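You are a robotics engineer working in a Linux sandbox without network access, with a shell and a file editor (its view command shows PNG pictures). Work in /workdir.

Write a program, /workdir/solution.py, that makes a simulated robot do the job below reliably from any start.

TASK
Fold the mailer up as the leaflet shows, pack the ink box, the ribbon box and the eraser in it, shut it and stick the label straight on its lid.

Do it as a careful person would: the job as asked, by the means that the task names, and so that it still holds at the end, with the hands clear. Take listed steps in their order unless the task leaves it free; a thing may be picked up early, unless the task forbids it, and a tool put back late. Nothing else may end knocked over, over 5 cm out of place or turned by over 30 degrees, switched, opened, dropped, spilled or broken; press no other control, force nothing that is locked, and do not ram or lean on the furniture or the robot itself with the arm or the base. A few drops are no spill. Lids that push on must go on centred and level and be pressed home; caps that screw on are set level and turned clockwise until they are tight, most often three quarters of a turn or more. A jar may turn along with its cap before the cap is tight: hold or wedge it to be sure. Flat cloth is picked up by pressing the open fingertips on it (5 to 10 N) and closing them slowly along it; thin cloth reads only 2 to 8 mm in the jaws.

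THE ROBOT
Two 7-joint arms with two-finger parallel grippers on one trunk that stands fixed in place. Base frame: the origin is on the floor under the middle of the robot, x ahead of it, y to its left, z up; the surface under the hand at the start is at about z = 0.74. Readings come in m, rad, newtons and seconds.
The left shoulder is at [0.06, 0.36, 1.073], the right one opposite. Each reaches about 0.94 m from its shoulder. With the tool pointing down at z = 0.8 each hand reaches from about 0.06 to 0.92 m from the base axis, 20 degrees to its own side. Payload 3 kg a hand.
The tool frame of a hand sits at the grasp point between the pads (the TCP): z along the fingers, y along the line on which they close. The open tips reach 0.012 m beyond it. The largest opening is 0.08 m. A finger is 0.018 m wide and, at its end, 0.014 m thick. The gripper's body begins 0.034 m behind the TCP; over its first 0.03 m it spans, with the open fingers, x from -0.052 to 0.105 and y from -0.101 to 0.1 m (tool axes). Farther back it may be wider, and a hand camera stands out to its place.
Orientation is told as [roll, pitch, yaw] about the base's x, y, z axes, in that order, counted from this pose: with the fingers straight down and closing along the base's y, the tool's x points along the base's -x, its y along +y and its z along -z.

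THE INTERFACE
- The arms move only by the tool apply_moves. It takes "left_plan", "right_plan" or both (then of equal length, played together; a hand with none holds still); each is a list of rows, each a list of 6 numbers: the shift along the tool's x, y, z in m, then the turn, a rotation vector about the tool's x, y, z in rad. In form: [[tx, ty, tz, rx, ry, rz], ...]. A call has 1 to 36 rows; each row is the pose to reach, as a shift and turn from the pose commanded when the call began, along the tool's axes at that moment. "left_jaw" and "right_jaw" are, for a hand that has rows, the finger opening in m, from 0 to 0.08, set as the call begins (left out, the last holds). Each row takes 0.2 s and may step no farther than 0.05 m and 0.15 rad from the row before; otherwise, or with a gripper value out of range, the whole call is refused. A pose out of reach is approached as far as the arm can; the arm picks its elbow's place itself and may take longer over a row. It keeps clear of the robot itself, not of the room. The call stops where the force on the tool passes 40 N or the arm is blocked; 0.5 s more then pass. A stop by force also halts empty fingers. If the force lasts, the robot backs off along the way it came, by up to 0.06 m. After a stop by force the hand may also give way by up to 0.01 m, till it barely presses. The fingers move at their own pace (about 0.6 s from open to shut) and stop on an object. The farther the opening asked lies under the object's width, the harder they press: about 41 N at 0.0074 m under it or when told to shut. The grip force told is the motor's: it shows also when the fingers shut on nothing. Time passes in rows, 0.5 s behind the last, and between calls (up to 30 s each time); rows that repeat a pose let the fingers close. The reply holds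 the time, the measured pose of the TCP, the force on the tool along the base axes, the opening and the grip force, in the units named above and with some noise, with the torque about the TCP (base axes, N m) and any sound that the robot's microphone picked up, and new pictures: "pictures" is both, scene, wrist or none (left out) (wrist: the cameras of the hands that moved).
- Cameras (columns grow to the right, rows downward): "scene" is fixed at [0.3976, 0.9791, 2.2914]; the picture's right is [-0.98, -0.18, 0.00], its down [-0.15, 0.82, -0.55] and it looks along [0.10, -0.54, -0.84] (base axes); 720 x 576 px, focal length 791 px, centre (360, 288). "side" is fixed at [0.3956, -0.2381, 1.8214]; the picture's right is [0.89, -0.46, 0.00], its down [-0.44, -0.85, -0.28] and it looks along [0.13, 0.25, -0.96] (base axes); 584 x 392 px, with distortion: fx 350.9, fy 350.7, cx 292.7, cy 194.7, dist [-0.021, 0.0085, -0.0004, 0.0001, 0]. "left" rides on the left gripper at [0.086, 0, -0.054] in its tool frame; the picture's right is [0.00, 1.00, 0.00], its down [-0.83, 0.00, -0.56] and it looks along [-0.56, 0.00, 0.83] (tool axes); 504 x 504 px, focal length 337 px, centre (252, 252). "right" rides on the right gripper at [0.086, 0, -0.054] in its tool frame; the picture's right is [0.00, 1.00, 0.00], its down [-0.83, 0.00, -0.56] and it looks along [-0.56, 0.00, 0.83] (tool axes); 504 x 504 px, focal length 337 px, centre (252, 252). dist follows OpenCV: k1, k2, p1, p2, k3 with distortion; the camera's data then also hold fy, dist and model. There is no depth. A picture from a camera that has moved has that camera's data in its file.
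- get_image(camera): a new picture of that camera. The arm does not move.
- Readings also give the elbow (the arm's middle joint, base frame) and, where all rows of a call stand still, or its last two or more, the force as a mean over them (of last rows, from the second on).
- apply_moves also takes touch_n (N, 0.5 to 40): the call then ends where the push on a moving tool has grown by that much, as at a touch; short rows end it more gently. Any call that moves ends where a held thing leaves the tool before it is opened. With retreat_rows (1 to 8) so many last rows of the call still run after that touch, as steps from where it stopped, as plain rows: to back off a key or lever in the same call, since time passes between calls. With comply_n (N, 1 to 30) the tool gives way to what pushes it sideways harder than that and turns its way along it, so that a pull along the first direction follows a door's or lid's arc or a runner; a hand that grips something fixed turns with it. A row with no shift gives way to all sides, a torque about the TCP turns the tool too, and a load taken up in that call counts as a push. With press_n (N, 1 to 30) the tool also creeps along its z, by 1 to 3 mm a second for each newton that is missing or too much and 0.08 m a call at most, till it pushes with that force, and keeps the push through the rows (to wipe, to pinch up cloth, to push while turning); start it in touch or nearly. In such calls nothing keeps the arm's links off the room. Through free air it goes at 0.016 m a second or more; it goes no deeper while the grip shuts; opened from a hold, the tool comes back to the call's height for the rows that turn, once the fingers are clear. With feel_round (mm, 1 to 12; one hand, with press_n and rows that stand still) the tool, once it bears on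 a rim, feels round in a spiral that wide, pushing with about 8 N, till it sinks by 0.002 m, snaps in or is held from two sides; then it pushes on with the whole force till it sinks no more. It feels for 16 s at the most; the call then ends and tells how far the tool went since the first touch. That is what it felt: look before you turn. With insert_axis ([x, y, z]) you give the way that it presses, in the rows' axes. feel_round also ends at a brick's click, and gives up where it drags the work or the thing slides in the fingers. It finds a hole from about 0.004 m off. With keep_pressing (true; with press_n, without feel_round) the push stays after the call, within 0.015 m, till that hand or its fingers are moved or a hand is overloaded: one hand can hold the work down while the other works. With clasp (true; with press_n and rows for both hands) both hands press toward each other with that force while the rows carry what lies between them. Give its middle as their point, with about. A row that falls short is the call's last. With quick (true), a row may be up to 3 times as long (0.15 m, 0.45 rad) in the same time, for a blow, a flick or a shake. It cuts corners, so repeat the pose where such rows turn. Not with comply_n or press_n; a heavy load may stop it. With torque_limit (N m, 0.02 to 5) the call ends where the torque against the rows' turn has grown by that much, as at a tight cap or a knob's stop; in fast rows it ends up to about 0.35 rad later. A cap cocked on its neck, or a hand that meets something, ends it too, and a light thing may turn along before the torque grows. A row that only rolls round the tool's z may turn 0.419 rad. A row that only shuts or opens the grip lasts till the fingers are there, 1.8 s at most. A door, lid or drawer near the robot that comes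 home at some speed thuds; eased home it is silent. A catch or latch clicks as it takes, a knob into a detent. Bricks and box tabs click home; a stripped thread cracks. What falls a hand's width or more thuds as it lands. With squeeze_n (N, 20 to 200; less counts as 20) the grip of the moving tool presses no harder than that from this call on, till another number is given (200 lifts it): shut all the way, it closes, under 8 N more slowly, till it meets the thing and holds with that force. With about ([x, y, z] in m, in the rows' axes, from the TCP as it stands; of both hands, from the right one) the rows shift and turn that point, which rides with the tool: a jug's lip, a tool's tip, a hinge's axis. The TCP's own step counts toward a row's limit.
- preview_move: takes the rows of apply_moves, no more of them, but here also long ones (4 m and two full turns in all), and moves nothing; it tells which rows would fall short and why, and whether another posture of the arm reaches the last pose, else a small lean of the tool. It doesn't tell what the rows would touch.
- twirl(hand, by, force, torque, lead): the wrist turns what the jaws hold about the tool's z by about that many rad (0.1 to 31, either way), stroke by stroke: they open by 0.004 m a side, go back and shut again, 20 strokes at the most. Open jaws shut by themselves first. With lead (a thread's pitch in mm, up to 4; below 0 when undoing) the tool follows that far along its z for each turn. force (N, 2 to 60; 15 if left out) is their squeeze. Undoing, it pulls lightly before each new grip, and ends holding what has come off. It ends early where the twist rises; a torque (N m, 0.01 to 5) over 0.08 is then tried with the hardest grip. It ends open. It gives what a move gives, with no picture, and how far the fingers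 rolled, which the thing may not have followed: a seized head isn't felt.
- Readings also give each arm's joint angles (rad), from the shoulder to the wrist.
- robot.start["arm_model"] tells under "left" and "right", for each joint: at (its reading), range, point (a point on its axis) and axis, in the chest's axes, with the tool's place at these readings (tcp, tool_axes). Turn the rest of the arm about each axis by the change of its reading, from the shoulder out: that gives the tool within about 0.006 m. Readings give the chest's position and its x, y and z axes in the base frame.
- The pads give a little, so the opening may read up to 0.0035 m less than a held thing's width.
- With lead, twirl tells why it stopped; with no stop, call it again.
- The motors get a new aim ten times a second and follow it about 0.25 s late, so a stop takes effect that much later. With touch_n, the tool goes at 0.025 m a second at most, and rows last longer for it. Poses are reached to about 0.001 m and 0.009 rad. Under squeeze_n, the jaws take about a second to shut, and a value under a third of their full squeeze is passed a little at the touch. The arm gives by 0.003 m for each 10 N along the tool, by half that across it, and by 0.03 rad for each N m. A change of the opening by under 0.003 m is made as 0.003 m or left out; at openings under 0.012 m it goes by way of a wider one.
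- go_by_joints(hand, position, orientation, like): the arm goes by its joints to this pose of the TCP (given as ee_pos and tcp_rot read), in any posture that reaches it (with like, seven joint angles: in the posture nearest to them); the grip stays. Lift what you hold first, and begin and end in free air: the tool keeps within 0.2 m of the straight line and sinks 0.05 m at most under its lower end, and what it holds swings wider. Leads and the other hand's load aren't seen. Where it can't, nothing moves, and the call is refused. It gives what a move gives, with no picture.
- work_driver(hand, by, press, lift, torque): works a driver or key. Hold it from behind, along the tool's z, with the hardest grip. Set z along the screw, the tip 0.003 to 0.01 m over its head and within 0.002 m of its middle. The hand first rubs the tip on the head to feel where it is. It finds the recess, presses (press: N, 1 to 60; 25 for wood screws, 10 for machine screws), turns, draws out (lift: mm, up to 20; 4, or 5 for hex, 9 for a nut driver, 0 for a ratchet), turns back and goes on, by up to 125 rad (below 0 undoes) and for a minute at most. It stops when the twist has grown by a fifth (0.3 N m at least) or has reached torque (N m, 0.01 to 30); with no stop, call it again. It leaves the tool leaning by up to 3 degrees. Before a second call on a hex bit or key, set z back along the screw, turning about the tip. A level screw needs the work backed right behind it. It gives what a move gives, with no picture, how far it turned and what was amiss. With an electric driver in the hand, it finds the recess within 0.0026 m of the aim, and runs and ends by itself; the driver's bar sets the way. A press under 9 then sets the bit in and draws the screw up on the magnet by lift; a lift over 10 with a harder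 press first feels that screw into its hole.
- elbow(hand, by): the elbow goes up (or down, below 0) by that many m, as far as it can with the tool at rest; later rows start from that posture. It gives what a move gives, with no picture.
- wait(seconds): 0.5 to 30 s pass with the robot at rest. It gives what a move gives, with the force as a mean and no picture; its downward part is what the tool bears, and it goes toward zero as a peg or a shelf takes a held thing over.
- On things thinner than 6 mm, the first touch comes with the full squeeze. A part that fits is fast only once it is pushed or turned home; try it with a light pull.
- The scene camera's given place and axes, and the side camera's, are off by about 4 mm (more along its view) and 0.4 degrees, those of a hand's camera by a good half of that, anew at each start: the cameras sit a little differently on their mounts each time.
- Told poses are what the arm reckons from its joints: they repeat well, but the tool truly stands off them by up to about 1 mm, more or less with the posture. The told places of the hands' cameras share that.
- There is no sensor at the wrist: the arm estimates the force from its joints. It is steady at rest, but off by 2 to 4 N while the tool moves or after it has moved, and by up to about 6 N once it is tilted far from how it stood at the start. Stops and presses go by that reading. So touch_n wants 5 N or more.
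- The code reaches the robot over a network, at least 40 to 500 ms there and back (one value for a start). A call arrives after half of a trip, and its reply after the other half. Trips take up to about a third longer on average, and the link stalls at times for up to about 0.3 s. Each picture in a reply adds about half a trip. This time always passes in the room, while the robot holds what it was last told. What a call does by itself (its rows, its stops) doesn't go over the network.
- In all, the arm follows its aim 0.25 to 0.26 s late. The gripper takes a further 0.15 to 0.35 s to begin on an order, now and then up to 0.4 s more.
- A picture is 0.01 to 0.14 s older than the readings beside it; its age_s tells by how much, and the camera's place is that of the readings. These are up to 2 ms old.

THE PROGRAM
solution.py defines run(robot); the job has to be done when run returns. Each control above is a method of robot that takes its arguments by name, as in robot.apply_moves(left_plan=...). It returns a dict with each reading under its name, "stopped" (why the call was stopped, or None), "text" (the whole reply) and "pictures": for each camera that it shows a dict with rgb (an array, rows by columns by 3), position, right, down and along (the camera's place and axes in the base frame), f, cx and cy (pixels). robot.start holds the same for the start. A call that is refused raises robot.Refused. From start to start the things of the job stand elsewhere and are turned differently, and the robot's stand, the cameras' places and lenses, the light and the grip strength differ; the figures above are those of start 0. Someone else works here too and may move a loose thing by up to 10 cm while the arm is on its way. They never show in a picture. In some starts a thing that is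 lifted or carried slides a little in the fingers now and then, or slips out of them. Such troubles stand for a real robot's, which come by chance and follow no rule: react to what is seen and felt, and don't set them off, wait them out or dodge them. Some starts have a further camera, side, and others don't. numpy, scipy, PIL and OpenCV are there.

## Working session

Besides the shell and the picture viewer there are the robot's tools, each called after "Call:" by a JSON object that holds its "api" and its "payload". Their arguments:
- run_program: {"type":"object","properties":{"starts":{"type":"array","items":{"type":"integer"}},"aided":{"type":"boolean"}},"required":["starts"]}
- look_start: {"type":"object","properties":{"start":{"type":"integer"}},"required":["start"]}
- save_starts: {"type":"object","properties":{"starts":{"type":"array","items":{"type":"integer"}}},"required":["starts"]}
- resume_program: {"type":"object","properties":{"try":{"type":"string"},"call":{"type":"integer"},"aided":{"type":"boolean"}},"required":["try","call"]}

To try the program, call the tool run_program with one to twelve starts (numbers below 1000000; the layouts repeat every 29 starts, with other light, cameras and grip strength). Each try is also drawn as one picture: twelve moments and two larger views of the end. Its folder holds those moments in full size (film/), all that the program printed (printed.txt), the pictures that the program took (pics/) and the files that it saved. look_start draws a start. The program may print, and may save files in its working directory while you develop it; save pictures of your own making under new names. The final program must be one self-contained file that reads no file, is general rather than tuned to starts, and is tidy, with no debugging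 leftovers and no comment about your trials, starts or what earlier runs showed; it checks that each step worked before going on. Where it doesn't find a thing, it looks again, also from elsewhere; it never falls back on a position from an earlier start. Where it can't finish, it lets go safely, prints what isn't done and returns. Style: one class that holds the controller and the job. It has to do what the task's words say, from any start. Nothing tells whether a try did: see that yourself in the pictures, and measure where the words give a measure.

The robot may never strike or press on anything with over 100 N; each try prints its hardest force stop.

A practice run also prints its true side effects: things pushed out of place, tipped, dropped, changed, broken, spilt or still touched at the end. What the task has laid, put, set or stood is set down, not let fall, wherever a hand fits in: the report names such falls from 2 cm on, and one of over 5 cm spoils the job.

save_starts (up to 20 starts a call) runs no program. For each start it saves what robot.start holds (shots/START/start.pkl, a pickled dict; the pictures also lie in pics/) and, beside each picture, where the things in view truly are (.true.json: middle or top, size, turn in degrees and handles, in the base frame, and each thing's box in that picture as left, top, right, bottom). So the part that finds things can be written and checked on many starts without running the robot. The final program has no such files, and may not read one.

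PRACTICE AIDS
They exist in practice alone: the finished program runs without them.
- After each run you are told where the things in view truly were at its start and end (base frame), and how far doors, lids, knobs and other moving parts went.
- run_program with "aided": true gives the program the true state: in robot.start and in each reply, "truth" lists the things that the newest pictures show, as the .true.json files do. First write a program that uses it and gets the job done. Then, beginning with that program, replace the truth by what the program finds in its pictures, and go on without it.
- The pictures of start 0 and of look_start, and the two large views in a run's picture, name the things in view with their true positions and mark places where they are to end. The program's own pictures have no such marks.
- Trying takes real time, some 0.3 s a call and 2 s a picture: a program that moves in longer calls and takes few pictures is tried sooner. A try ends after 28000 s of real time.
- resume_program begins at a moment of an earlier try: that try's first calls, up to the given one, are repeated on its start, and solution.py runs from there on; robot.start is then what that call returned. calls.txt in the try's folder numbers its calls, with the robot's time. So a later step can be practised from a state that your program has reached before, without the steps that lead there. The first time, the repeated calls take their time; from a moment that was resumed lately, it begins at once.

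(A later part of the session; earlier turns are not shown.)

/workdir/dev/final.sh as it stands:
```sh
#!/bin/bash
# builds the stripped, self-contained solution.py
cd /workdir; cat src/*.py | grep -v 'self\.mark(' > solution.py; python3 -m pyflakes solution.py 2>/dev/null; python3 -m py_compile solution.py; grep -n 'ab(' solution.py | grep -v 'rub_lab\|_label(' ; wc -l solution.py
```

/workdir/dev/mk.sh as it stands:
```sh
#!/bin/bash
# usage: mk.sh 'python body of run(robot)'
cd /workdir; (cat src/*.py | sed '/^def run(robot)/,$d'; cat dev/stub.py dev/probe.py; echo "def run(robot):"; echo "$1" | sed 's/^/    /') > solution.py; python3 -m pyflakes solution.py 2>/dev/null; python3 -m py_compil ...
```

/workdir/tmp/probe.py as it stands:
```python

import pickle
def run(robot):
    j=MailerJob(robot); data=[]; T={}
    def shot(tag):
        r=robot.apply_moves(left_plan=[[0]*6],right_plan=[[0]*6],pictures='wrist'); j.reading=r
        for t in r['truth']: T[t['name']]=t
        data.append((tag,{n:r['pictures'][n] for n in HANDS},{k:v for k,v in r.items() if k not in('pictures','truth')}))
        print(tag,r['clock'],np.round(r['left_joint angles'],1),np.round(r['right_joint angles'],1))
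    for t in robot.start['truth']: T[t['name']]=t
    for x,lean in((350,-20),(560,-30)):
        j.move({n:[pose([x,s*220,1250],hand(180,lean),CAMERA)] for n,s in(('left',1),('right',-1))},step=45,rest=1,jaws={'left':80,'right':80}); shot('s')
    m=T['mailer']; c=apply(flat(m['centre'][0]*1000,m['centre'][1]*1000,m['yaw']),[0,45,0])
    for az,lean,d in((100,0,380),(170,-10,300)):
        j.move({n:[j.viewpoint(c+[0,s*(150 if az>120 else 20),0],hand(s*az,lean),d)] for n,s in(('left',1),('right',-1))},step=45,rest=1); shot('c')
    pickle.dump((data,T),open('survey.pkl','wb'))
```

```bash
cd /workdir; d=$(ls -d runs/132_*); cat $d/marks.txt; sed 's/ [A-Za-z]*=[-0-9]*//g' $d/log.txt | cut -c1-250 | head -48
```

```text
[377] 831s <lambda>  M(-0,2,1 y-0 t0) back=88 front=90 Lbe=77 Li=26 Ri=90 Ro=90 Rr=90
[383] 841s inspect 0.80 lid=-28 tuck=2 Lo=0 Lr=-2 Li=28 |  M(0,-1,1 y-1 t0) Lbe=77 Lfe=75 lid=-26 Rbe=89 Ri=90 Ro=90 Rr=90 tuck=-1
[384] 842s side_latched("left")  M(0,-1,1 y-1 t0) Lbe=77 Lfe=75 lid=-26 Rbe=89 Ri=90 Ro=90 Rr=90 tuck=-1
[430] 944s click  M(-0,1,1 y0 t0) front=90 Lbe=90 Lfe=90 Li=99 Lo=90 Lr=81 Rfe=89 Ri=90 Ro=90 Rr=89 | heard: click
[443] 968s inspect 0.76 lid=-26 tuck=-0 Lo=91 Lr=88 Li=92 |  M(0,-3,1 y-0 t0) Lbe=89 Lo=90 Lr=91 lid=-26 Rbe=89 Ro=90 Rr=89 tuck=-1
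[443] 968s ok  M(0,-3,1 y-0 t0) Lbe=89 Lo=90 Lr=91 lid=-26 Rbe=89 Ro=90 Rr=89 tuck=-1
[443] 968s <lambda>  M(0,-3,1 y-0 t0) Lbe=89 Lo=90 Lr=91 lid=-26 Rbe=89 Ro=90 Rr=89 tuck=-1
[374] 825s recover.let_go L(-211.8,-21.4,43.9) F(-15,-2,16) o21.7 q0.4,-0.7,0.0 M(1,1,2 y-0 t0)
[375] 827s let_go.glide L(-205.8,11.5,112.8) F(-0,-1,-1) o23.2 q0.8,0.5,0.4 M(-0,3,2 y-0 t0)
[376] 829s recover.let_go R(65.8,-49.9,24.2) F(-0,0,1) o22.4 q0.3,-0.3,0.1 M(-0,2,1 y-0 t0)
[377] 831s let_go.glide R(73.1,-52.2,87.7) F(-1,-1,0) o22.4 q0.5,-0.1,0.2 M(-0,2,1 y-0 t0)
[378] 833s travel.glide R(144.8,38.9,240.3) F(-0,0,0) o80.2 q0.6,0.1,0.8 M(-0,2,1 y-0 t0)
clock: 834.7 / left_ee_pos: [0.3635, 0.3057, 0.8646] / left_tcp_rot: [0.007, -0.003, 0.057] / left_wrist_force: [-1.3, 0.4, -2.2] / left_moment: [0.26, 0.02, -0.07] / left_opening: 0.0232 / left_grasp_force: 0.0 / left_joint angles: [-0.426, -0.3, 0.
[379] 835s travel.straighten R(144.5,40.6,245.8) F(0,0,1) o80.2 q0.2,0.0,0.8 M(-0,2,1 y-0 t0)
[380] 836s travel.glide R(144.4,39.0,247.0) F(-1,1,1) o80.2 q0.2,0.0,0.9 M(-0,2,1 y-0 t0)
[381] 839s travel.glide L(-142.9,39.8,245.5) F(-0,1,-1) o80.2 q0.4,0.2,0.9 M(-0,2,1 y-0 t0)
[382] 840s travel.glide L(-143.1,40.0,245.4) F(-0,1,-1) o80.2 q0.4,0.2,0.9 M(-0,2,1 y-0 t0)
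[383] 841s watch.look L(-143.1,40.0,245.4) F(-0,1,-1) o80.2 q0.4,0.2,0.9 R(144.3,39.5,246.7) F(-0,-0,0) o80.2 q0.2,0.0,0.9 M(-0,2,1 y-0 t0)
[384] 842s side_latched.look L(-142.0,38.8,245.4) F(-0,1,-1) o80.2 q0.4,0.2,0.9 R(145.5,35.1,246.7) F(-0,-0,0) o80.2 q0.2,0.0,0.9 M(0,-1,1 y-1 t0)
[385] 846s travel.glide L(-213.5,-0.2,189.7) F(-0,-2,-3) o3.0 q0.6,0.5,0.8 M(0,-1,1 y-1 t0)
[386] 847s travel.straighten L(-213.6,-0.3,190.2) F(-0,-1,-2) o3.0 q0.1,0.1,0.7 M(0,-1,1 y-1 t0)
[387] 849s travel.glide L(-212.5,12.1,109.9) F(-0,-0,-3) o3.0 q0.2,0.1,0.4 M(0,-1,1 y-1 t0)
[388] 851s travel.glide R(66.0,-50.8,194.4) F(-0,0,-1) o69.9 q0.3,0.0,0.7 M(0,-1,1 y-1 t0)
[389] 852s travel.glide R(65.9,-50.3,109.6) F(-0,-0,-0) o69.9 q0.3,-0.1,0.5 M(0,-1,1 y-1 t0)
[390] 854s fold_side.pinch_front R(66.5,-51.2,61.9) F(0,-0,1) o69.9 q0.3,-0.2,0.4 M(0,-1,1 y-1 t0)
[391] 856s fold_side.pinch_front R(66.2,-51.0,24.5) F(-0,-0,0) o69.9 q0.2,-0.3,0.3 M(0,-1,1 y-1 t0)
[392] 858s fold_side.pinch_front R(66.6,-52.0,23.8) F(1,1,0) o2.7 q0.3,-0.2,0.1 M(0,-0,2 y-1 t0)
[393] 862s fold_side.pinch_front R(65.2,-51.7,23.2) F(-1,-1,13) o2.7 q0.3,-0.2,0.1 M(-2,0,2 y0 t0) MOVED mailer [24.  2.  0.] 1
[394] 863s fly.glide L(-233.4,-22.2,30.3) F(-2,-1,-2) o3.0 q-0.0,-0.2,-0.0 M(-2,0,2 y0 t0)
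[395] 866s fold_inner.bite L(-212.2,-22.1,2.9) F(-1,-1,5) o3.0 q-0.1,-0.1,-0.1 M(-2,0,2 y0 t0)
[396] 869s fold_inner.bite L(-230.4,-21.6,1.2) F(0,-1,-0) o3.0 q-0.1,-0.2,-0.1 M(-2,0,2 y-1 t0)
[397] 870s fold_inner.bite L(-229.7,-22.5,1.0) F(-0,-1,-1) o3.0 q-0.1,-0.2,-0.1 M(-2,0,2 y-1 t0)
[398] 872s feel.nudge L(-227.2,-21.8,0.8) F(-4,-0,0) o2.7 q-0.1,-0.2,-0.1 M(-2,0,2 y0 t0)
[399] 873s feel.nudge L(-225.9,-22.3,1.0) F(-6,0,0) o2.3 q-0.1,-0.2,-0.1 M(-2,0,2 y0 t0)
[400] 875s feel.nudge L(-225.8,-22.3,1.0) F(-6,0,0) o2.3 q-0.1,-0.2,-0.1 M(-1,0,2 y0 t0)
[401] 876s feel.nudge L(-224.8,-22.3,1.6) F(-7,1,0) o2.3 q-0.1,-0.2,-0.1 M(-1,0,2 y0 t0)
[402] 881s fold_side.fold_inner L(-218.9,-21.8,31.5) F(-2,-1,-1) o3.0 q0.0,-0.2,0.0 M(-0,1,2 y-1 t0)
[403] 883s fold_side.fold_inner L(-231.9,-22.2,3.1) F(1,-1,-2) o3.0 q-0.1,-0.2,-0.1 M(-1,1,2 y0 t0)
[404] 887s fold_side.fold_inner L(-188.3,-22.0,42.5) F(-3,-3,-2) o3.0 q0.1,-0.1,0.1 M(-0,1,1 y-1 t0)
[405] 891s fold_side.fold_inner L(-121.9,0.2,15.3) F(-2,-2,-2) o3.0 q0.0,-0.2,0.0 M(1,2,1 y-1 t0)
[406] 893s fold_side.fold_inner L(-182.0,-0.6,80.2) F(-0,-2,-4) o3.0 q0.1,0.0,0.2 M(-0,1,2 y-1 t0)
[407] 895s fold_side.lift_outer L(-160.0,-15.2,22.4) F(-0,-2,-2) o39.9 q0.1,0.1,0.3 M(-0,1,2 y0 t0)
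[408] 897s fold_side.lift_outer L(-157.6,-15.1,22.2) F(-3,-2,-3) o2.7 q0.1,0.1,0.3 M(-0,1,2 y0 t0)
[409] 901s fold_side.lift_outer L(-104.0,-15.0,83.2) F(-4,-3,-4) o2.7 q0.2,-0.2,0.7 M(-1,1,2 y0 t0)
[410] 903s fold_side.lift_outer L(-103.4,-15.1,80.7) F(-2,-2,-2) o19.8 q0.2,-0.2,0.7 M(-0,2,2 y-1 t0)
[411] 904s fold_side.lift_outer L(-114.8,-14.7,84.0) F(0,-2,-2) o80.2 q0.2,0.2,0.5 M(-0,1,2 y-1 t0)
[412] 907s fold_side.push_outer L(-117.6,-14.9,45.8) F(-2,-0,-2) o80.2 q0.1,1.2,0.7 M(-1,1,2 y0 t0)
[413] 911s fold_side.push_outer L(-63.1,-14.6,73.1) F(-4,-1,-4) o80.2 q0.2,1.3,0.6 M(-0,2,2 y-1 t0)
[414] 913s fold_side.push_outer L(-67.3,-14.5,70.4) F(-3,-1,-3) o69.9 q0.2,1.3,0.7 M(-0,2,2 y-1 t0)
[415] 914s fold_side.push_outer L(-69.8,-14.3,68.9) F(-2,-1,-2) o63.1 q0.2,1.3,0.7 M(-0,2,2 y-1 t0)
[416] 916s fold_side.push_outer L(-72.8,-14.7,67.1) F(-3,-0,-2) o56.2 q0.2,1.3,0.7 M(-0,2,2 y-1 t0)
[417] 917s fold_side.push_outer L(-75.1,-14.6,65.5) F(-2,-0,-2) o50.5 q0.1,1.3,0.7 M(-0,2,2 y-1 t0)
[418] 920s fold_side.push_outer L(-73.8,-14.7,30.5) F(-5,-1,0) o46.7 q0.2,1.4,0.4 M(-0,2,2 y-1 t0)
[419] 925s fold_side.palm L(-84.8,-17.8,15.0) F(-10,-1,15) o44.5 q-0.2,0.6,0.2 M(-0,1,1 y0 t0)
[420] 927s fold_side.palm L(-84.5,-17.6,14.7) F(-14,-0,22) o44.5 q-0.2,0.6,0.2 M(-0,1,1 y-1 t0)
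```

```bash
cd /workdir; dev/final.sh; cp solution.py dev/final_132.py; awk 'length>120' solution.py | wc -l; dev/mk.sh 'dev(robot,["work()"])'; python3 -c "print([(s,s%29) for s in (291,292,295,317,294,312,314,316,293,296,321,324)])"
```

```text
1758 solution.py
0
[(291, 1), (292, 2), (295, 5), (317, 27), (294, 4), (312, 22), (314, 24), (316, 26), (293, 3), (296, 6), (321, 2), (324, 5)]
```

Call:
{"api": "run_program", "payload": {"starts": [291,292,295,317,294,312,314,316,293,296,321,324], "aided": true}}

```text
start 291: the program ran to its end; ended at 1280 s after 572 calls; force stops 0; side effects: none; picture: runs/133_start291/film.png
truly, at the start (base frame, m): mailer middle [0.391, -0.034, 0.741], turned -96.0 degrees; ink box middle [0.596, 0.282, 0.749], turned -81.0 degrees; mailer inside top [0.395, -0.034, 0.743], turned -96.0 degrees; ribbon box middle [0.394, 0.29, 0.748], turned 144.0 degrees; eraser middle [0.387, -0.313, 0.748], turned 104.0 degrees; label middle [0.531, -0.258, 0.799], turned -121.0 degrees; label feeder middle [0.563, -0.277, 0.775], turned -121.0 degrees; mailer right lid wing middle [0.538, -0.153, 0.741], turned to 0.0 degrees (shut 90.0, open 0.0); mailer right back ear middle [0.457, -0.154, 0.741], turned to 0.0 degrees (shut 90.0, open 0.0); mailer right wall top middle [0.375, -0.187, 0.741], turned to -0.0 degrees (shut 90.0, open 0.0); mailer lid middle [0.549, -0.051, 0.741], turned to -0.0 degrees (shut 90.0, open 0.0); mailer right inner wall middle [0.372, -0.218, 0.741], turned to -0.0 degrees (shut 90.0, open 0.0); mailer right outer wall middle [0.378, -0.155, 0.741], turned to -0.0 degrees (shut 90.0, open 0.0); mailer back wall middle [0.471, -0.042, 0.741], turned to -0.0 degrees (shut 90.0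, open 0.0); mailer tuck flap middle [0.623, -0.058, 0.741], turned to -0.0 degrees (shut 90.0, open 0.0); mailer left lid wing middle [0.56, 0.052, 0.741], turned to 0.0 degrees (shut 90.0, open 0.0)
truly, at the end (base frame, m): mailer middle [0.393, 0.08, 0.741], turned -85.0 degrees; ink box middle [0.392, 0.122, 0.752], turned 5.0 degrees; mailer inside top [0.397, 0.08, 0.743], turned -85.0 degrees; ribbon box middle [0.398, 0.038, 0.751], turned -176.0 degrees; eraser middle [0.399, 0.079, 0.751], turned 6.0 degrees; label middle [0.397, 0.059, 0.798], turned -84.0 degrees; label feeder middle [0.563, -0.277, 0.775], turned -121.0 degrees; mailer left wall top middle [0.385, 0.169, 0.799], turned to 87.7 degrees (shut 90.0, open 0.0); mailer left back ear middle [0.413, 0.172, 0.768], turned to 89.4 degrees (shut 90.0, open 0.0); mailer left outer wall middle [0.384, 0.173, 0.77], turned to 89.5 degrees (shut 90.0, open 0.0); mailer left inner wall middle [0.385, 0.166, 0.771], turned to 91.6 degrees (shut 90.0, open 0.0); mailer left lid wing middle [0.387, 0.157, 0.776], turned to 103.2 degrees (shut 90.0, open 0.0); mailer left front ear middle [0.355, 0.167, 0.769], turned to 89.4 degrees (shut 90.0, open 0.0)
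truly, parts that move: mailer right lid wing turns from 90 (shut) to 0 (open) degrees: 0 at the start, -0.3 to 172 on the way, 90.3 at the end; mailer right back ear turns from 90 (shut) to 0 (open) degrees: 0 at the start, 0 to 147.5 on the way, 89.4 at the end; mailer right wall top turns from 90 (shut) to 0 (open) degrees: -0 at the start, -0.5 to 90.2 on the way, 87.4 at the end; mailer lid turns from 90 (shut) to 0 (open) degrees: -0 at the start, -57.9 to 91.5 on the way, 91.5 at the end; mailer right inner wall turns from 90 (shut) to 0 (open) degrees: -0 at the start, -0.1 to 154.5 on the way, 91.9 at the end; mailer right outer wall turns from 90 (shut) to 0 (open) degrees: -0 at the start, -0.1 to 90.5 on the way, 89.5 at the end; mailer back wall turns from 90 (shut) to 0 (open) degrees: -0 at the start, -0 to 91.3 on the way, 91.2 at the end; mailer tuck flap turns from 90 (shut) to 0 (open) degrees: -0 at the start, -2.5 to 113 on the way, 88 at the end
done

start 292: the program ran to its end; ended at 1388 s after 595 calls; force stops 0; side effects: none; picture: runs/133_start292/film.png
truly, at the start (base frame, m): mailer middle [0.476, 0.051, 0.741], turned 28.0 degrees; ink box middle [0.423, 0.411, 0.749], turned -11.0 degrees; mailer inside top [0.474, 0.054, 0.743], turned 28.0 degrees; ribbon box middle [0.545, 0.335, 0.748], turned 27.0 degrees; eraser middle [0.308, -0.22, 0.748], turned -180.0 degrees; label middle [0.375, -0.295, 0.799], turned -88.0 degrees; mailer front wall middle [0.514, -0.019, 0.741], turned to 0.0 degrees (shut 90.0, open 0.0); mailer left front ear middle [0.414, -0.072, 0.741], turned to -0.0 degrees (shut 90.0, open 0.0); mailer right front ear middle [0.612, 0.035, 0.741], turned to -0.0 degrees (shut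 90.0, open 0.0); mailer right lid wing middle [0.491, 0.239, 0.741], turned to 0.0 degrees (shut 90.0, open 0.0); label feeder middle [0.413, -0.294, 0.775], turned -88.0 degrees; mailer left outer wall middle [0.368, -0.007, 0.741], turned to -0.0 degrees (shut 90.0, open 0.0); leaflet middle [0.792, 0.067, 0.873], turned -80.0 degrees; mailer right outer wall middle [0.583, 0.109, 0.741], turned to -0.0 degrees (shut 90.0, open 0.0); mailer right back ear middle [0.537, 0.173, 0.741], turned to 0.0 degrees (shut 90.0, open 0.0); mailer left wall top middle [0.34, -0.022, 0.741], turned to -0.0 degrees (shut 90.0, open 0.0)
truly, at the end (base frame, m): mailer middle [0.394, 0.092, 0.741], turned -85.0 degrees; ink box middle [0.394, 0.131, 0.752], turned 5.0 degrees; mailer inside top [0.398, 0.092, 0.743], turned -85.0 degrees; ribbon box middle [0.398, 0.05, 0.751], turned 4.0 degrees; eraser middle [0.401, 0.091, 0.751], turned -175.0 degrees; label middle [0.399, 0.071, 0.798], turned -85.0 degrees; label feeder middle [0.412, -0.294, 0.775], turned -88.0 degrees; mailer left wall top middle [0.386, 0.181, 0.799], turned to 87.5 degrees (shut 90.0, open 0.0); mailer left back ear middle [0.414, 0.184, 0.768], turned to 89.4 degrees (shut 90.0, open 0.0); mailer left outer wall middle [0.386, 0.185, 0.77], turned to 89.5 degrees (shut 90.0, open 0.0); mailer left inner wall middle [0.386, 0.178, 0.771], turned to 91.8 degrees (shut 90.0, open 0.0); mailer left lid wing middle [0.388, 0.169, 0.776], turned to 103.3 degrees (shut 90.0, open 0.0); mailer left front ear middle [0.357, 0.179, 0.769], turned to 89.4 degrees (shut 90.0, open 0.0)
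truly, parts that move: mailer front wall turns from 90 (shut) to 0 (open) degrees: 0 at the start, 0 to 151.8 on the way, 89.3 at the end; mailer left front ear turns from 90 (shut) to 0 (open) degrees: -0 at the start, -38 to 148.6 on the way, 89.4 at the end; mailer right front ear turns from 90 (shut) to 0 (open) degrees: -0 at the start, -38 to 142.5 on the way, 89.4 at the end; mailer right lid wing turns from 90 (shut) to 0 (open) degrees: 0 at the start, -0.6 to 172 on the way, 99.2 at the end; mailer left outer wall turns from 90 (shut) to 0 (open) degrees: -0 at the start, -0 to 90.5 on the way, 89.5 at the end; mailer right outer wall turns from 90 (shut) to 0 (open) degrees: -0 at the start, -0 to 90.6 on the way, 89.5 at the end; mailer right back ear turns from 90 (shut) to 0 (open) degrees: 0 at the start, 0 to 145.2 on the way, 89.4 at the end; mailer left wall top turns from 90 (shut) to 0 (open) degrees: -0 at the start, -1.6 to 89.8 on the way, 87.5 at the end
done

start 295: the program ran to its end; ended at 1132 s after 553 calls; force stops 1, the hardest at 40 N; side effects: none; picture: runs/133_start295/film.png
truly, at the start (base frame, m): mailer middle [0.343, 0.099, 0.741], turned -89.0 degrees; ink box middle [0.6, 0.305, 0.749], turned 147.0 degrees; mailer inside top [0.347, 0.099, 0.743], turned -89.0 degrees; ribbon box middle [0.447, 0.388, 0.748], turned -24.0 degrees; eraser middle [0.38, -0.286, 0.748], turned -8.0 degrees; label middle [0.559, -0.169, 0.799], turned -73.0 degrees; mailer right lid wing middle [0.503, -0.001, 0.741], turned to 0.0 degrees (shut 90.0, open 0.0); label feeder middle [0.595, -0.158, 0.775], turned -73.0 degrees; mailer right back ear middle [0.423, -0.012, 0.741], turned to 0.0 degrees (shut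 90.0, open 0.0); mailer right inner wall middle [0.345, -0.085, 0.741], turned to -0.0 degrees (shut 90.0, open 0.0); mailer right wall top middle [0.345, -0.054, 0.741], turned to -0.0 degrees (shut 90.0, open 0.0); mailer right outer wall middle [0.344, -0.023, 0.741], turned to -0.0 degrees (shut 90.0, open 0.0); mailer left lid wing middle [0.501, 0.204, 0.741], turned to 0.0 degrees (shut 90.0, open 0.0); mailer lid middle [0.501, 0.101, 0.741], turned to -0.0 degrees (shut 90.0, open 0.0); mailer back wall middle [0.423, 0.1, 0.741], turned to -0.0 degrees (shut 90.0, open 0.0); mailer tuck flap middle [0.576, 0.102, 0.741], turned to -0.0 degrees (shut 90.0, open 0.0)
truly, at the end (base frame, m): mailer middle [0.394, 0.165, 0.741], turned -86.0 degrees; ink box middle [0.397, 0.206, 0.752], turned -175.0 degrees; mailer inside top [0.398, 0.166, 0.743], turned -86.0 degrees; ribbon box middle [0.4, 0.122, 0.751], turned 4.0 degrees; eraser middle [0.402, 0.162, 0.751], turned 4.0 degrees; label middle [0.397, 0.144, 0.798], turned -85.0 degrees; label feeder middle [0.594, -0.158, 0.775], turned -73.0 degrees; mailer left wall top middle [0.387, 0.255, 0.799], turned to 88.0 degrees (shut 90.0, open 0.0); mailer left back ear middle [0.416, 0.257, 0.768], turned to 89.4 degrees (shut 90.0, open 0.0); mailer left outer wall middle [0.387, 0.259, 0.77], turned to 89.5 degrees (shut 90.0, open 0.0); mailer left inner wall middle [0.388, 0.251, 0.771], turned to 91.3 degrees (shut 90.0, open 0.0); mailer left lid wing middle [0.389, 0.242, 0.776], turned to 103.3 degrees (shut 90.0, open 0.0); mailer left front ear middle [0.358, 0.253, 0.769], turned to 89.4 degrees (shut 90.0, open 0.0)
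truly, parts that move: mailer right lid wing turns from 90 (shut) to 0 (open) degrees: 0 at the start, -0.3 to 172 on the way, 91.8 at the end; mailer right back ear turns from 90 (shut) to 0 (open) degrees: 0 at the start, -1.4 to 145.6 on the way, 89.4 at the end; mailer right inner wall turns from 90 (shut) to 0 (open) degrees: -0 at the start, -0.1 to 154.4 on the way, 92.5 at the end; mailer right wall top turns from 90 (shut) to 0 (open) degrees: -0 at the start, -0.6 to 89.6 on the way, 86.8 at the end; mailer right outer wall turns from 90 (shut) to 0 (open) degrees: -0 at the start, -0.2 to 90.5 on the way, 89.5 at the end; mailer left lid wing turns from 90 (shut) to 0 (open) degrees: 0 at the start, 0 to 172 on the way, 103.3 at the end; mailer lid turns from 90 (shut) to 0 (open) degrees: -0 at the start, -57.5 to 91.5 on the way, 91.5 at the end; mailer back wall turns from 90 (shut) to 0 (open) degrees: -0 at the start, -0 to 91.2 on the way, 91.2 at the end
done

start 317: the program ran to its end; ended at 1509 s after 612 calls; force stops 0; side effects: none; picture: runs/133_start317/film.png
truly, at the start (base frame, m): mailer middle [0.411, 0.074, 0.741], turned -140.0 degrees; ink box middle [0.429, 0.342, 0.749], turned 23.0 degrees; mailer inside top [0.414, 0.071, 0.743], turned -140.0 degrees; ribbon box middle [0.596, 0.353, 0.748], turned -35.0 degrees; eraser middle [0.301, -0.212, 0.748], turned 48.0 degrees; label middle [0.487, -0.239, 0.799], turned -107.0 degrees; label feeder middle [0.523, -0.25, 0.775], turned -107.0 degrees; mailer tuck flap middle [0.562, -0.104, 0.741], turned to -0.0 degrees (shut 90.0, open 0.0); mailer lid middle [0.514, -0.047, 0.741], turned to -0.0 degrees (shut 90.0, open 0.0); mailer right lid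 wing middle [0.436, -0.114, 0.741], turned to 0.0 degrees (shut 90.0, open 0.0); mailer left lid wing middle [0.592, 0.019, 0.741], turned to 0.0 degrees (shut 90.0, open 0.0); mailer back wall middle [0.463, 0.013, 0.741], turned to -0.0 degrees (shut 90.0, open 0.0); mailer left inner wall middle [0.552, 0.194, 0.741], turned to -0.0 degrees (shut 90.0, open 0.0); mailer left wall top middle [0.528, 0.173, 0.741], turned to -0.0 degrees (shut 90.0, open 0.0); mailer right back ear middle [0.376, -0.059, 0.741], turned to 0.0 degrees (shut 90.0, open 0.0); mailer left front ear middle [0.445, 0.206, 0.741], turned to -0.0 degrees (shut 90.0, open 0.0)
truly, at the end (base frame, m): mailer middle [0.392, 0.134, 0.741], turned -87.0 degrees; ink box middle [0.392, 0.177, 0.752], turned 3.0 degrees; mailer inside top [0.396, 0.135, 0.743], turned -87.0 degrees; ribbon box middle [0.398, 0.093, 0.751], turned 3.0 degrees; eraser middle [0.401, 0.132, 0.751], turned 4.0 degrees; label middle [0.393, 0.115, 0.798], turned -86.0 degrees; label feeder middle [0.523, -0.25, 0.775], turned -107.0 degrees; mailer left wall top middle [0.386, 0.224, 0.799], turned to 88.5 degrees (shut 90.0, open 0.0); mailer left back ear middle [0.414, 0.226, 0.768], turned to 89.4 degrees (shut 90.0, open 0.0); mailer left outer wall middle [0.386, 0.228, 0.77], turned to 89.5 degrees (shut 90.0, open 0.0); mailer left inner wall middle [0.386, 0.221, 0.771], turned to 90.8 degrees (shut 90.0, open 0.0); mailer left lid wing middle [0.388, 0.212, 0.776], turned to 103.2 degrees (shut 90.0, open 0.0); mailer left front ear middle [0.357, 0.223, 0.769], turned to 89.4 degrees (shut 90.0, open 0.0)
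truly, parts that move: mailer tuck flap turns from 90 (shut) to 0 (open) degrees: -0 at the start, -2.4 to 112 on the way, 88 at the end; mailer lid turns from 90 (shut) to 0 (open) degrees: -0 at the start, -58.3 to 91.5 on the way, 91.5 at the end; mailer right lid wing turns from 90 (shut) to 0 (open) degrees: 0 at the start, -0.7 to 172 on the way, 92.1 at the end; mailer left lid wing turns from 90 (shut) to 0 (open) degrees: 0 at the start, 0 to 172 on the way, 103.2 at the end; mailer back wall turns from 90 (shut) to 0 (open) degrees: -0 at the start, -0 to 91.2 on the way, 91.2 at the end; mailer left inner wall turns from 90 (shut) to 0 (open) degrees: -0 at the start, -0 to 154.4 on the way, 90.8 at the end; mailer left wall top turns from 90 (shut) to 0 (open) degrees: -0 at the start, -0.4 to 90.5 on the way, 88.5 at the end; mailer right back ear turns from 90 (shut) to 0 (open) degrees: 0 at the start, 0 to 147.8 on the way, 89.4 at the end
trouble: the ink box has slipped out
trouble: the ribbon box was not caught
done

start 294: the program ran to its end; ended at 1508 s after 725 calls; force stops 0; side effects: none; picture: runs/133_start294/film.png
truly, at the start (base frame, m): mailer middle [0.413, -0.049, 0.741], turned 19.0 degrees; ink box middle [0.361, 0.313, 0.749], turned -81.0 degrees; mailer inside top [0.412, -0.045, 0.743], turned 19.0 degrees; ribbon box middle [0.539, 0.192, 0.748], turned 159.0 degrees; eraser middle [0.341, -0.247, 0.748], turned -28.0 degrees; label middle [0.38, -0.369, 0.799], turned -82.0 degrees; label feeder middle [0.417, -0.364, 0.775], turned -82.0 degrees; mailer right lid wing middle [0.458, 0.135, 0.741], turned to 0.0 degrees (shut 90.0, open 0.0); mailer right back ear middle [0.494, 0.062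, 0.741], turned to 0.0 degrees (shut 90.0, open 0.0); mailer right inner wall middle [0.588, 0.012, 0.741], turned to -0.0 degrees (shut 90.0, open 0.0); mailer right wall top middle [0.559, 0.002, 0.741], turned to -0.0 degrees (shut 90.0, open 0.0); mailer right outer wall middle [0.529, -0.009, 0.741], turned to -0.0 degrees (shut 90.0, open 0.0); mailer lid middle [0.361, 0.101, 0.741], turned to -0.0 degrees (shut 90.0, open 0.0); mailer back wall middle [0.387, 0.027, 0.741], turned to -0.0 degrees (shut 90.0, open 0.0); mailer tuck flap middle [0.337, 0.171, 0.741], turned to -0.0 degrees (shut 90.0, open 0.0); mailer front wall middle [0.44, -0.124, 0.741], turned to 0.0 degrees (shut 90.0, open 0.0)
truly, at the end (base frame, m): mailer middle [0.384, 0.017, 0.741], turned -86.0 degrees; ink box middle [0.386, 0.055, 0.752], turned 5.0 degrees; mailer inside top [0.388, 0.017, 0.743], turned -86.0 degrees; ribbon box middle [0.385, -0.027, 0.751], turned -177.0 degrees; eraser middle [0.39, 0.01, 0.751], turned 4.0 degrees; label middle [0.386, -0.006, 0.798], turned -86.0 degrees; label feeder middle [0.417, -0.364, 0.775], turned -82.0 degrees; mailer left wall top middle [0.378, 0.107, 0.799], turned to 87.5 degrees (shut 90.0, open 0.0); mailer right wall top middle [0.39, -0.073, 0.799], turned to 87.3 degrees (shut 90.0, open 0.0); mailer left back ear middle [0.407, 0.109, 0.768], turned to 89.4 degrees (shut 90.0, open 0.0); mailer left outer wall middle [0.378, 0.11, 0.77], turned to 89.5 degrees (shut 90.0, open 0.0); mailer left inner wall middle [0.379, 0.103, 0.771], turned to 91.7 degrees (shut 90.0, open 0.0); mailer left lid wing middle [0.38, 0.094, 0.776], turned to 103.2 degrees (shut 90.0, open 0.0); mailer right outer wall middle [0.39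, -0.077, 0.77], turned to 89.5 degrees (shut 90.0, open 0.0); mailer right back ear middle [0.418, -0.071, 0.768], turned to 89.4 degrees (shut 90.0, open 0.0); mailer left front ear middle [0.349, 0.105, 0.769], turned to 89.4 degrees (shut 90.0, open 0.0)
truly, parts that move: mailer right lid wing turns from 90 (shut) to 0 (open) degrees: 0 at the start, 0 to 172 on the way, 90.4 at the end; mailer right back ear turns from 90 (shut) to 0 (open) degrees: 0 at the start, -2 to 147.3 on the way, 89.4 at the end; mailer right inner wall turns from 90 (shut) to 0 (open) degrees: -0 at the start, -0.1 to 154.6 on the way, 92 at the end; mailer right wall top turns from 90 (shut) to 0 (open) degrees: -0 at the start, -1.5 to 90.4 on the way, 87.3 at the end; mailer right outer wall turns from 90 (shut) to 0 (open) degrees: -0 at the start, -0 to 90.5 on the way, 89.5 at the end; mailer lid turns from 90 (shut) to 0 (open) degrees: -0 at the start, -58.2 to 91.5 on the way, 91.5 at the end; mailer back wall turns from 90 (shut) to 0 (open) degrees: -0 at the start, -0 to 91.2 on the way, 91.2 at the end; mailer tuck flap turns from 90 (shut) to 0 (open) degrees: -0 at the start, -2.5 to 113.4 on the way, 88 at the end
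trouble: the ribbon box was not caught
done

start 312: the program ran to its end; ended at 1224 s after 557 calls; force stops 1, the hardest at 40 N; side effects: mo label is still touched; picture: runs/133_start312/film.png
truly, at the start (base frame, m): mailer middle [0.475, -0.057, 0.741], turned -82.0 degrees; ink box middle [0.33, 0.28, 0.749], turned 89.0 degrees; mailer inside top [0.479, -0.056, 0.743], turned -82.0 degrees; ribbon box middle [0.523, 0.218, 0.748], turned -14.0 degrees; eraser middle [0.287, -0.267, 0.748], turned -151.0 degrees; label middle [0.377, -0.411, 0.799], turned -88.0 degrees; mailer left lid wing middle [0.619, 0.066, 0.741], turned to 0.0 degrees (shut 90.0, open 0.0); mailer right inner wall middle [0.5, -0.24, 0.741], turned to -0.0 degrees (shut 90.0, open 0.0); mailer right wall top middle [0.496, -0.209, 0.741], turned to -0.0 degrees (shut 90.0, open 0.0); mailer right outer wall middle [0.492, -0.178, 0.741], turned to -0.0 degrees (shut 90.0, open 0.0); mailer right front ear middle [0.413, -0.179, 0.741], turned to -0.0 degrees (shut 90.0, open 0.0); mailer left back ear middle [0.538, 0.065, 0.741], turned to 0.0 degrees (shut 90.0, open 0.0); mailer right back ear middle [0.568, -0.158, 0.741], turned to 0.0 degrees (shut 90.0, open 0.0); label feeder middle [0.415, -0.41, 0.775], turned -88.0 degrees; mailer tuck flap middle [0.706, -0.025, 0.741], turned to -0.0 degrees (shut 90.0, open 0.0); mailer lid middle [0.632, -0.036, 0.741], turned to -0.0 degrees (shut 90.0, open 0.0)
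truly, at the end (base frame, m): mailer middle [0.451, 0.044, 0.741], turned -87.0 degrees; ink box middle [0.452, 0.084, 0.752], turned -176.0 degrees; mailer inside top [0.455, 0.044, 0.743], turned -87.0 degrees; ribbon box middle [0.454, 0.001, 0.751], turned 3.0 degrees; eraser middle [0.458, 0.039, 0.751], turned -177.0 degrees; label middle [0.417, -0.183, 0.902], turned -86.0 degrees; mailer right wall top middle [0.456, -0.046, 0.799], turned to 86.1 degrees (shut 90.0, open 0.0); mailer right front ear middle [0.427, -0.048, 0.769], turned to 89.4 degrees (shut 90.0, open 0.0); mailer right outer wall middle [0.456, -0.05, 0.77], turned to 89.5 degrees (shut 90.0, open 0.0); mailer right inner wall middle [0.456, -0.043, 0.771], turned to 93.1 degrees (shut 90.0, open 0.0); mailer right lid wing middle [0.457, -0.037, 0.776], turned to 93.0 degrees (shut 90.0, open 0.0); mailer right back ear middle [0.485, -0.045, 0.768], turned to 89.4 degrees (shut 90.0, open 0.0); mailer lid middle [0.451, 0.044, 0.796], turned to 91.5 degrees (shut 90.0, open 0.0); mailer front wall middle [0.399, 0.041, 0.77], turned to 89.3 degrees (shut 90.0, open 0.0); mailer tuck flap middle [0.402, 0.041, 0.769], turned to 88.0 degrees (shut 90.0, open 0.0); label feeder middle [0.415, -0.41, 0.775], turned -88.0 degrees
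truly, parts that move: mailer left lid wing turns from 90 (shut) to 0 (open) degrees: 0 at the start, 0 to 172 on the way, 103.3 at the end; mailer right inner wall turns from 90 (shut) to 0 (open) degrees: -0 at the start, -0.1 to 154.5 on the way, 93.1 at the end; mailer right wall top turns from 90 (shut) to 0 (open) degrees: -0 at the start, -1.6 to 89.7 on the way, 86.1 at the end; mailer right outer wall turns from 90 (shut) to 0 (open) degrees: -0 at the start, -0 to 90.5 on the way, 89.5 at the end; mailer right front ear turns from 90 (shut) to 0 (open) degrees: -0 at the start, -35.4 to 145.3 on the way, 89.4 at the end; mailer left back ear turns from 90 (shut) to 0 (open) degrees: 0 at the start, -1.3 to 146.1 on the way, 89.4 at the end; mailer right back ear turns from 90 (shut) to 0 (open) degrees: 0 at the start, -1.9 to 145.2 on the way, 89.4 at the end; mailer tuck flap turns from 90 (shut) to 0 (open) degrees: -0 at the start, -2.6 to 113.1 on the way, 88 at the end
trouble: a pose is out of reach
trouble: a pose is out of reach
trouble: a pose is out of reach
not done: stick label

start 314: the program ran to its end; ended at 1451 s after 625 calls; force stops 1, the hardest at 40 N; side effects: none; picture: runs/133_start314/film.png
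truly, at the start (base frame, m): mailer middle [0.348, -0.107, 0.741], turned -74.0 degrees; ink box middle [0.369, 0.189, 0.749], turned 75.0 degrees; mailer inside top [0.352, -0.106, 0.743], turned -74.0 degrees; ribbon box middle [0.52, 0.143, 0.748], turned 113.0 degrees; eraser middle [0.239, -0.312, 0.748], turned 71.0 degrees; label middle [0.518, -0.308, 0.799], turned -70.0 degrees; label feeder middle [0.553, -0.296, 0.775], turned -70.0 degrees; mailer right inner wall middle [0.4, -0.284, 0.741], turned to -0.0 degrees (shut 90.0, open 0.0); mailer left lid wing middle [0.472, 0.036, 0.741], turned to 0.0 degrees (shut 90.0, open 0.0); mailer right wall top middle [0.391, -0.255, 0.741], turned to -0.0 degrees (shut 90.0, open 0.0); mailer right back ear middle [0.455, -0.193, 0.741], turned to 0.0 degrees (shut 90.0, open 0.0); mailer right lid wing middle [0.53, -0.161, 0.741], turned to 0.0 degrees (shut 90.0, open 0.0); leaflet middle [0.782, 0.008, 0.873], turned -92.0 degrees; mailer right outer wall middle [0.382, -0.224, 0.741], turned to -0.0 degrees (shut 90.0, open 0.0); mailer tuck flap middle [0.572, -0.042, 0.741], turned to -0.0 degrees (shut 90.0, open 0.0); mailer left back ear middle [0.392, 0.023, 0.741], turned to 0.0 degrees (shut 90.0, open 0.0)
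truly, at the end (base frame, m): mailer middle [0.385, 0.078, 0.741], turned -86.0 degrees; ink box middle [0.386, 0.119, 0.752], turned -176.0 degrees; mailer inside top [0.389, 0.078, 0.743], turned -86.0 degrees; ribbon box middle [0.39, 0.037, 0.751], turned -177.0 degrees; eraser middle [0.392, 0.078, 0.751], turned 3.0 degrees; label middle [0.386, 0.058, 0.798], turned -86.0 degrees; label feeder middle [0.553, -0.296, 0.775], turned -70.0 degrees; mailer left wall top middle [0.379, 0.168, 0.799], turned to 87.8 degrees (shut 90.0, open 0.0); mailer left back ear middle [0.408, 0.17, 0.768], turned to 89.4 degrees (shut 90.0, open 0.0); mailer left outer wall middle [0.379, 0.171, 0.77], turned to 89.5 degrees (shut 90.0, open 0.0); mailer left inner wall middle [0.38, 0.164, 0.771], turned to 91.5 degrees (shut 90.0, open 0.0); mailer left lid wing middle [0.381, 0.155, 0.776], turned to 103.2 degrees (shut 90.0, open 0.0); mailer left front ear middle [0.35, 0.166, 0.769], turned to 89.4 degrees (shut 90.0, open 0.0)
truly, parts that move: mailer right inner wall turns from 90 (shut) to 0 (open) degrees: -0 at the start, -0.1 to 154.6 on the way, 92.2 at the end; mailer left lid wing turns from 90 (shut) to 0 (open) degrees: 0 at the start, 0 to 172 on the way, 103.2 at the end; mailer right wall top turns from 90 (shut) to 0 (open) degrees: -0 at the start, -1.6 to 90.2 on the way, 87 at the end; mailer right back ear turns from 90 (shut) to 0 (open) degrees: 0 at the start, 0 to 146.6 on the way, 89.4 at the end; mailer right lid wing turns from 90 (shut) to 0 (open) degrees: 0 at the start, -0.1 to 172 on the way, 93 at the end; mailer right outer wall turns from 90 (shut) to 0 (open) degrees: -0 at the start, -0 to 90.5 on the way, 89.5 at the end; mailer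 tuck flap turns from 90 (shut) to 0 (open) degrees: -0 at the start, -2.5 to 113.6 on the way, 88 at the end; mailer left back ear turns from 90 (shut) to 0 (open) degrees: 0 at the start, 0 to 145.1 on the way, 89.4 at the end
done

start 316: the program ran to its end; ended at 1147 s after 548 calls; force stops 0; side effects: none; picture: runs/133_start316/film.png
truly, at the start (base frame, m): mailer middle [0.333, 0.085, 0.741], turned -101.0 degrees; ink box middle [0.45, 0.395, 0.749], turned 92.0 degrees; mailer inside top [0.337, 0.085, 0.743], turned -101.0 degrees; ribbon box middle [0.617, 0.31, 0.748], turned -163.0 degrees; eraser middle [0.339, -0.237, 0.748], turned 115.0 degrees; label middle [0.522, -0.169, 0.799], turned -93.0 degrees; label feeder middle [0.559, -0.171, 0.775], turned -93.0 degrees; mailer right lid wing middle [0.468, -0.047, 0.741], turned to 0.0 degrees (shut 90.0, open 0.0); mailer tuck flap middle [0.562, 0.039, 0.741], turned to -0.0 degrees (shut 90.0, open 0.0); mailer lid middle [0.488, 0.054, 0.741], turned to -0.0 degrees (shut 90.0, open 0.0); mailer right back ear middle [0.388, -0.04, 0.741], turned to 0.0 degrees (shut 90.0, open 0.0); mailer back wall middle [0.412, 0.07, 0.741], turned to -0.0 degrees (shut 90.0, open 0.0); mailer right wall top middle [0.302, -0.065, 0.741], turned to -0.0 degrees (shut 90.0, open 0.0); mailer right outer wall middle [0.309, -0.034, 0.741], turned to -0.0 degrees (shut 90.0, open 0.0); mailer right inner wall middle [0.296, -0.096, 0.741], turned to -0.0 degrees (shut 90.0, open 0.0); mailer left lid wing middle [0.509, 0.155, 0.741], turned to 0.0 degrees (shut 90.0, open 0.0)
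truly, at the end (base frame, m): mailer middle [0.444, 0.195, 0.741], turned -90.0 degrees; ink box middle [0.45, 0.236, 0.752], turned -179.0 degrees; mailer inside top [0.448, 0.195, 0.743], turned -90.0 degrees; ribbon box middle [0.447, 0.153, 0.751], turned -179.0 degrees; eraser middle [0.452, 0.194, 0.751], turned 1.0 degrees; label middle [0.446, 0.174, 0.798], turned -89.0 degrees; label feeder middle [0.559, -0.171, 0.775], turned -93.0 degrees; mailer left wall top middle [0.444, 0.285, 0.799], turned to 87.7 degrees (shut 90.0, open 0.0); mailer left outer wall middle [0.444, 0.288, 0.77], turned to 89.5 degrees (shut 90.0, open 0.0); mailer left back ear middle [0.472, 0.285, 0.768], turned to 89.4 degrees (shut 90.0, open 0.0); mailer left inner wall middle [0.444, 0.281, 0.771], turned to 91.6 degrees (shut 90.0, open 0.0); mailer left front ear middle [0.414, 0.285, 0.769], turned to 89.4 degrees (shut 90.0, open 0.0); mailer left lid wing middle [0.445, 0.272, 0.776], turned to 103.3 degrees (shut 90.0, open 0.0)
truly, parts that move: mailer right lid wing turns from 90 (shut) to 0 (open) degrees: 0 at the start, -1 to 172 on the way, 91.9 at the end; mailer tuck flap turns from 90 (shut) to 0 (open) degrees: -0 at the start, -2.5 to 114.5 on the way, 88 at the end; mailer lid turns from 90 (shut) to 0 (open) degrees: -0 at the start, -57.2 to 91.5 on the way, 91.5 at the end; mailer right back ear turns from 90 (shut) to 0 (open) degrees: 0 at the start, -0.4 to 144.2 on the way, 89.4 at the end; mailer back wall turns from 90 (shut) to 0 (open) degrees: -0 at the start, -0 to 91.2 on the way, 91.2 at the end; mailer right wall top turns from 90 (shut) to 0 (open) degrees: -0 at the start, -1.3 to 89.2 on the way, 86.2 at the end; mailer right outer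 wall turns from 90 (shut) to 0 (open) degrees: -0 at the start, -0 to 90.4 on the way, 89.5 at the end; mailer right inner wall turns from 90 (shut) to 0 (open) degrees: -0 at the start, -0.1 to 154.5 on the way, 93.1 at the end
done

start 293: the program ran to its end; ended at 371 s after 180 calls; force stops 0; side effects: none; picture: runs/133_start293/film.png
truly, at the start (base frame, m): mailer middle [0.555, 0.04, 0.741], turned -76.0 degrees; ink box middle [0.466, 0.297, 0.749], turned -122.0 degrees; mailer inside top [0.558, 0.041, 0.743], turned -76.0 degrees; ribbon box middle [0.593, 0.362, 0.748], turned 146.0 degrees; eraser middle [0.466, -0.362, 0.748], turned -115.0 degrees; label middle [0.744, -0.151, 0.799], turned -110.0 degrees; mailer left inner wall middle [0.511, 0.219, 0.741], turned to -0.0 degrees (shut 90.0, open 0.0); mailer left wall top middle [0.518, 0.189, 0.741], turned to -0.0 degrees (shut 90.0, open 0.0); mailer left outer wall middle [0.526, 0.158, 0.741], turned to -0.0 degrees (shut 90.0, open 0.0); mailer left back ear middle [0.604, 0.168, 0.741], turned to 0.0 degrees (shut 90.0, open 0.0); mailer left front ear middle [0.452, 0.13, 0.741], turned to -0.0 degrees (shut 90.0, open 0.0); mailer left lid wing middle [0.685, 0.177, 0.741], turned to 0.0 degrees (shut 90.0, open 0.0); mailer back wall middle [0.632, 0.059, 0.741], turned to -0.0 degrees (shut 90.0, open 0.0); mailer right inner wall middle [0.598, -0.14, 0.741], turned to -0.0 degrees (shut 90.0, open 0.0); label feeder middle [0.779, -0.164, 0.775], turned -110.0 degrees; mailer front wall middle [0.477, 0.021, 0.741], turned to 0.0 degrees (shut 90.0, open 0.0)
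truly, at the end (base frame, m): mailer middle [0.538, 0.143, 0.741], turned -90.0 degrees; ink box middle [0.456, 0.48, 0.749], turned -122.0 degrees; mailer inside top [0.542, 0.144, 0.743], turned -90.0 degrees; ribbon box middle [0.658, 0.432, 0.748], turned 146.0 degrees; eraser middle [0.466, -0.362, 0.748], turned -115.0 degrees; label middle [0.744, -0.151, 0.799], turned -110.0 degrees; mailer right front ear middle [0.476, 0.031, 0.766], turned to 0.3 degrees (shut 90.0, open 0.0); mailer left front ear middle [0.474, 0.256, 0.766], turned to 0.0 degrees (shut 90.0, open 0.0); mailer right wall top middle [0.538, -0.01, 0.742], turned to 0.0 degrees (shut 90.0, open 0.0); mailer right outer wall middle [0.538, 0.021, 0.742], turned to 0.1 degrees (shut 90.0, open 0.0); mailer left wall top middle [0.537, 0.297, 0.742], turned to 0.0 degrees (shut 90.0, open 0.0); mailer left outer wall middle [0.537, 0.266, 0.742], turned to 0.3 degrees (shut 90.0, open 0.0); mailer right back ear middle [0.617, 0.032, 0.742], turned to 0.0 degrees (shut 90.0, open 0.0); mailer left back ear middle [0.616, 0.256, 0.742], turned to 0.2 degrees (shut 90.0, open 0.0); mailer right inner wall middle [0.539, -0.041, 0.742], turned to -0.0 degrees (shut 90.0, open 0.0); mailer left inner wall middle [0.537, 0.328, 0.742], turned to -0.0 degrees (shut 90.0, open 0.0)
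truly, parts that move: mailer left inner wall turns from 90 (shut) to 0 (open) degrees: -0 at the start, -0 to -0 on the way, -0 at the end; mailer left wall top turns from 90 (shut) to 0 (open) degrees: -0 at the start, -0 to 0.1 on the way, 0 at the end; mailer left outer wall turns from 90 (shut) to 0 (open) degrees: -0 at the start, -0 to 0.3 on the way, 0.3 at the end; mailer left back ear turns from 90 (shut) to 0 (open) degrees: 0 at the start, 0 to 0.2 on the way, 0.2 at the end; mailer left front ear turns from 90 (shut) to 0 (open) degrees: -0 at the start, -0 to -0 on the way, 0 at the end; mailer left lid wing turns from 90 (shut) to 0 (open) degrees: 0 at the start, 0 to 0 on the way, 0 at the end; mailer back wall turns from 90 (shut) to 0 (open) degrees: -0 at the start, -0 to 0.3 on the way, 0 at the end; mailer right inner wall turns from 90 (shut) to 0 (open) degrees: -0 at the start, -0 to -0 on the way, -0 at the end
trouble: a pose is out of reach
trouble: a pose is out of reach
trouble: a pose is out of reach
trouble: a pose is out of reach
trouble: a pose is out of reach
trouble: a pose is out of reach
trouble: a pose is out of reach
trouble: a pose is out of reach
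trouble: the step did not work
not done: raise walls, turn ears in, roll sides, pack items, shut lid, stick label

start 296: the program ran to its end; ended at 1170 s after 563 calls; force stops 0; side effects: none; picture: runs/133_start296/film.png
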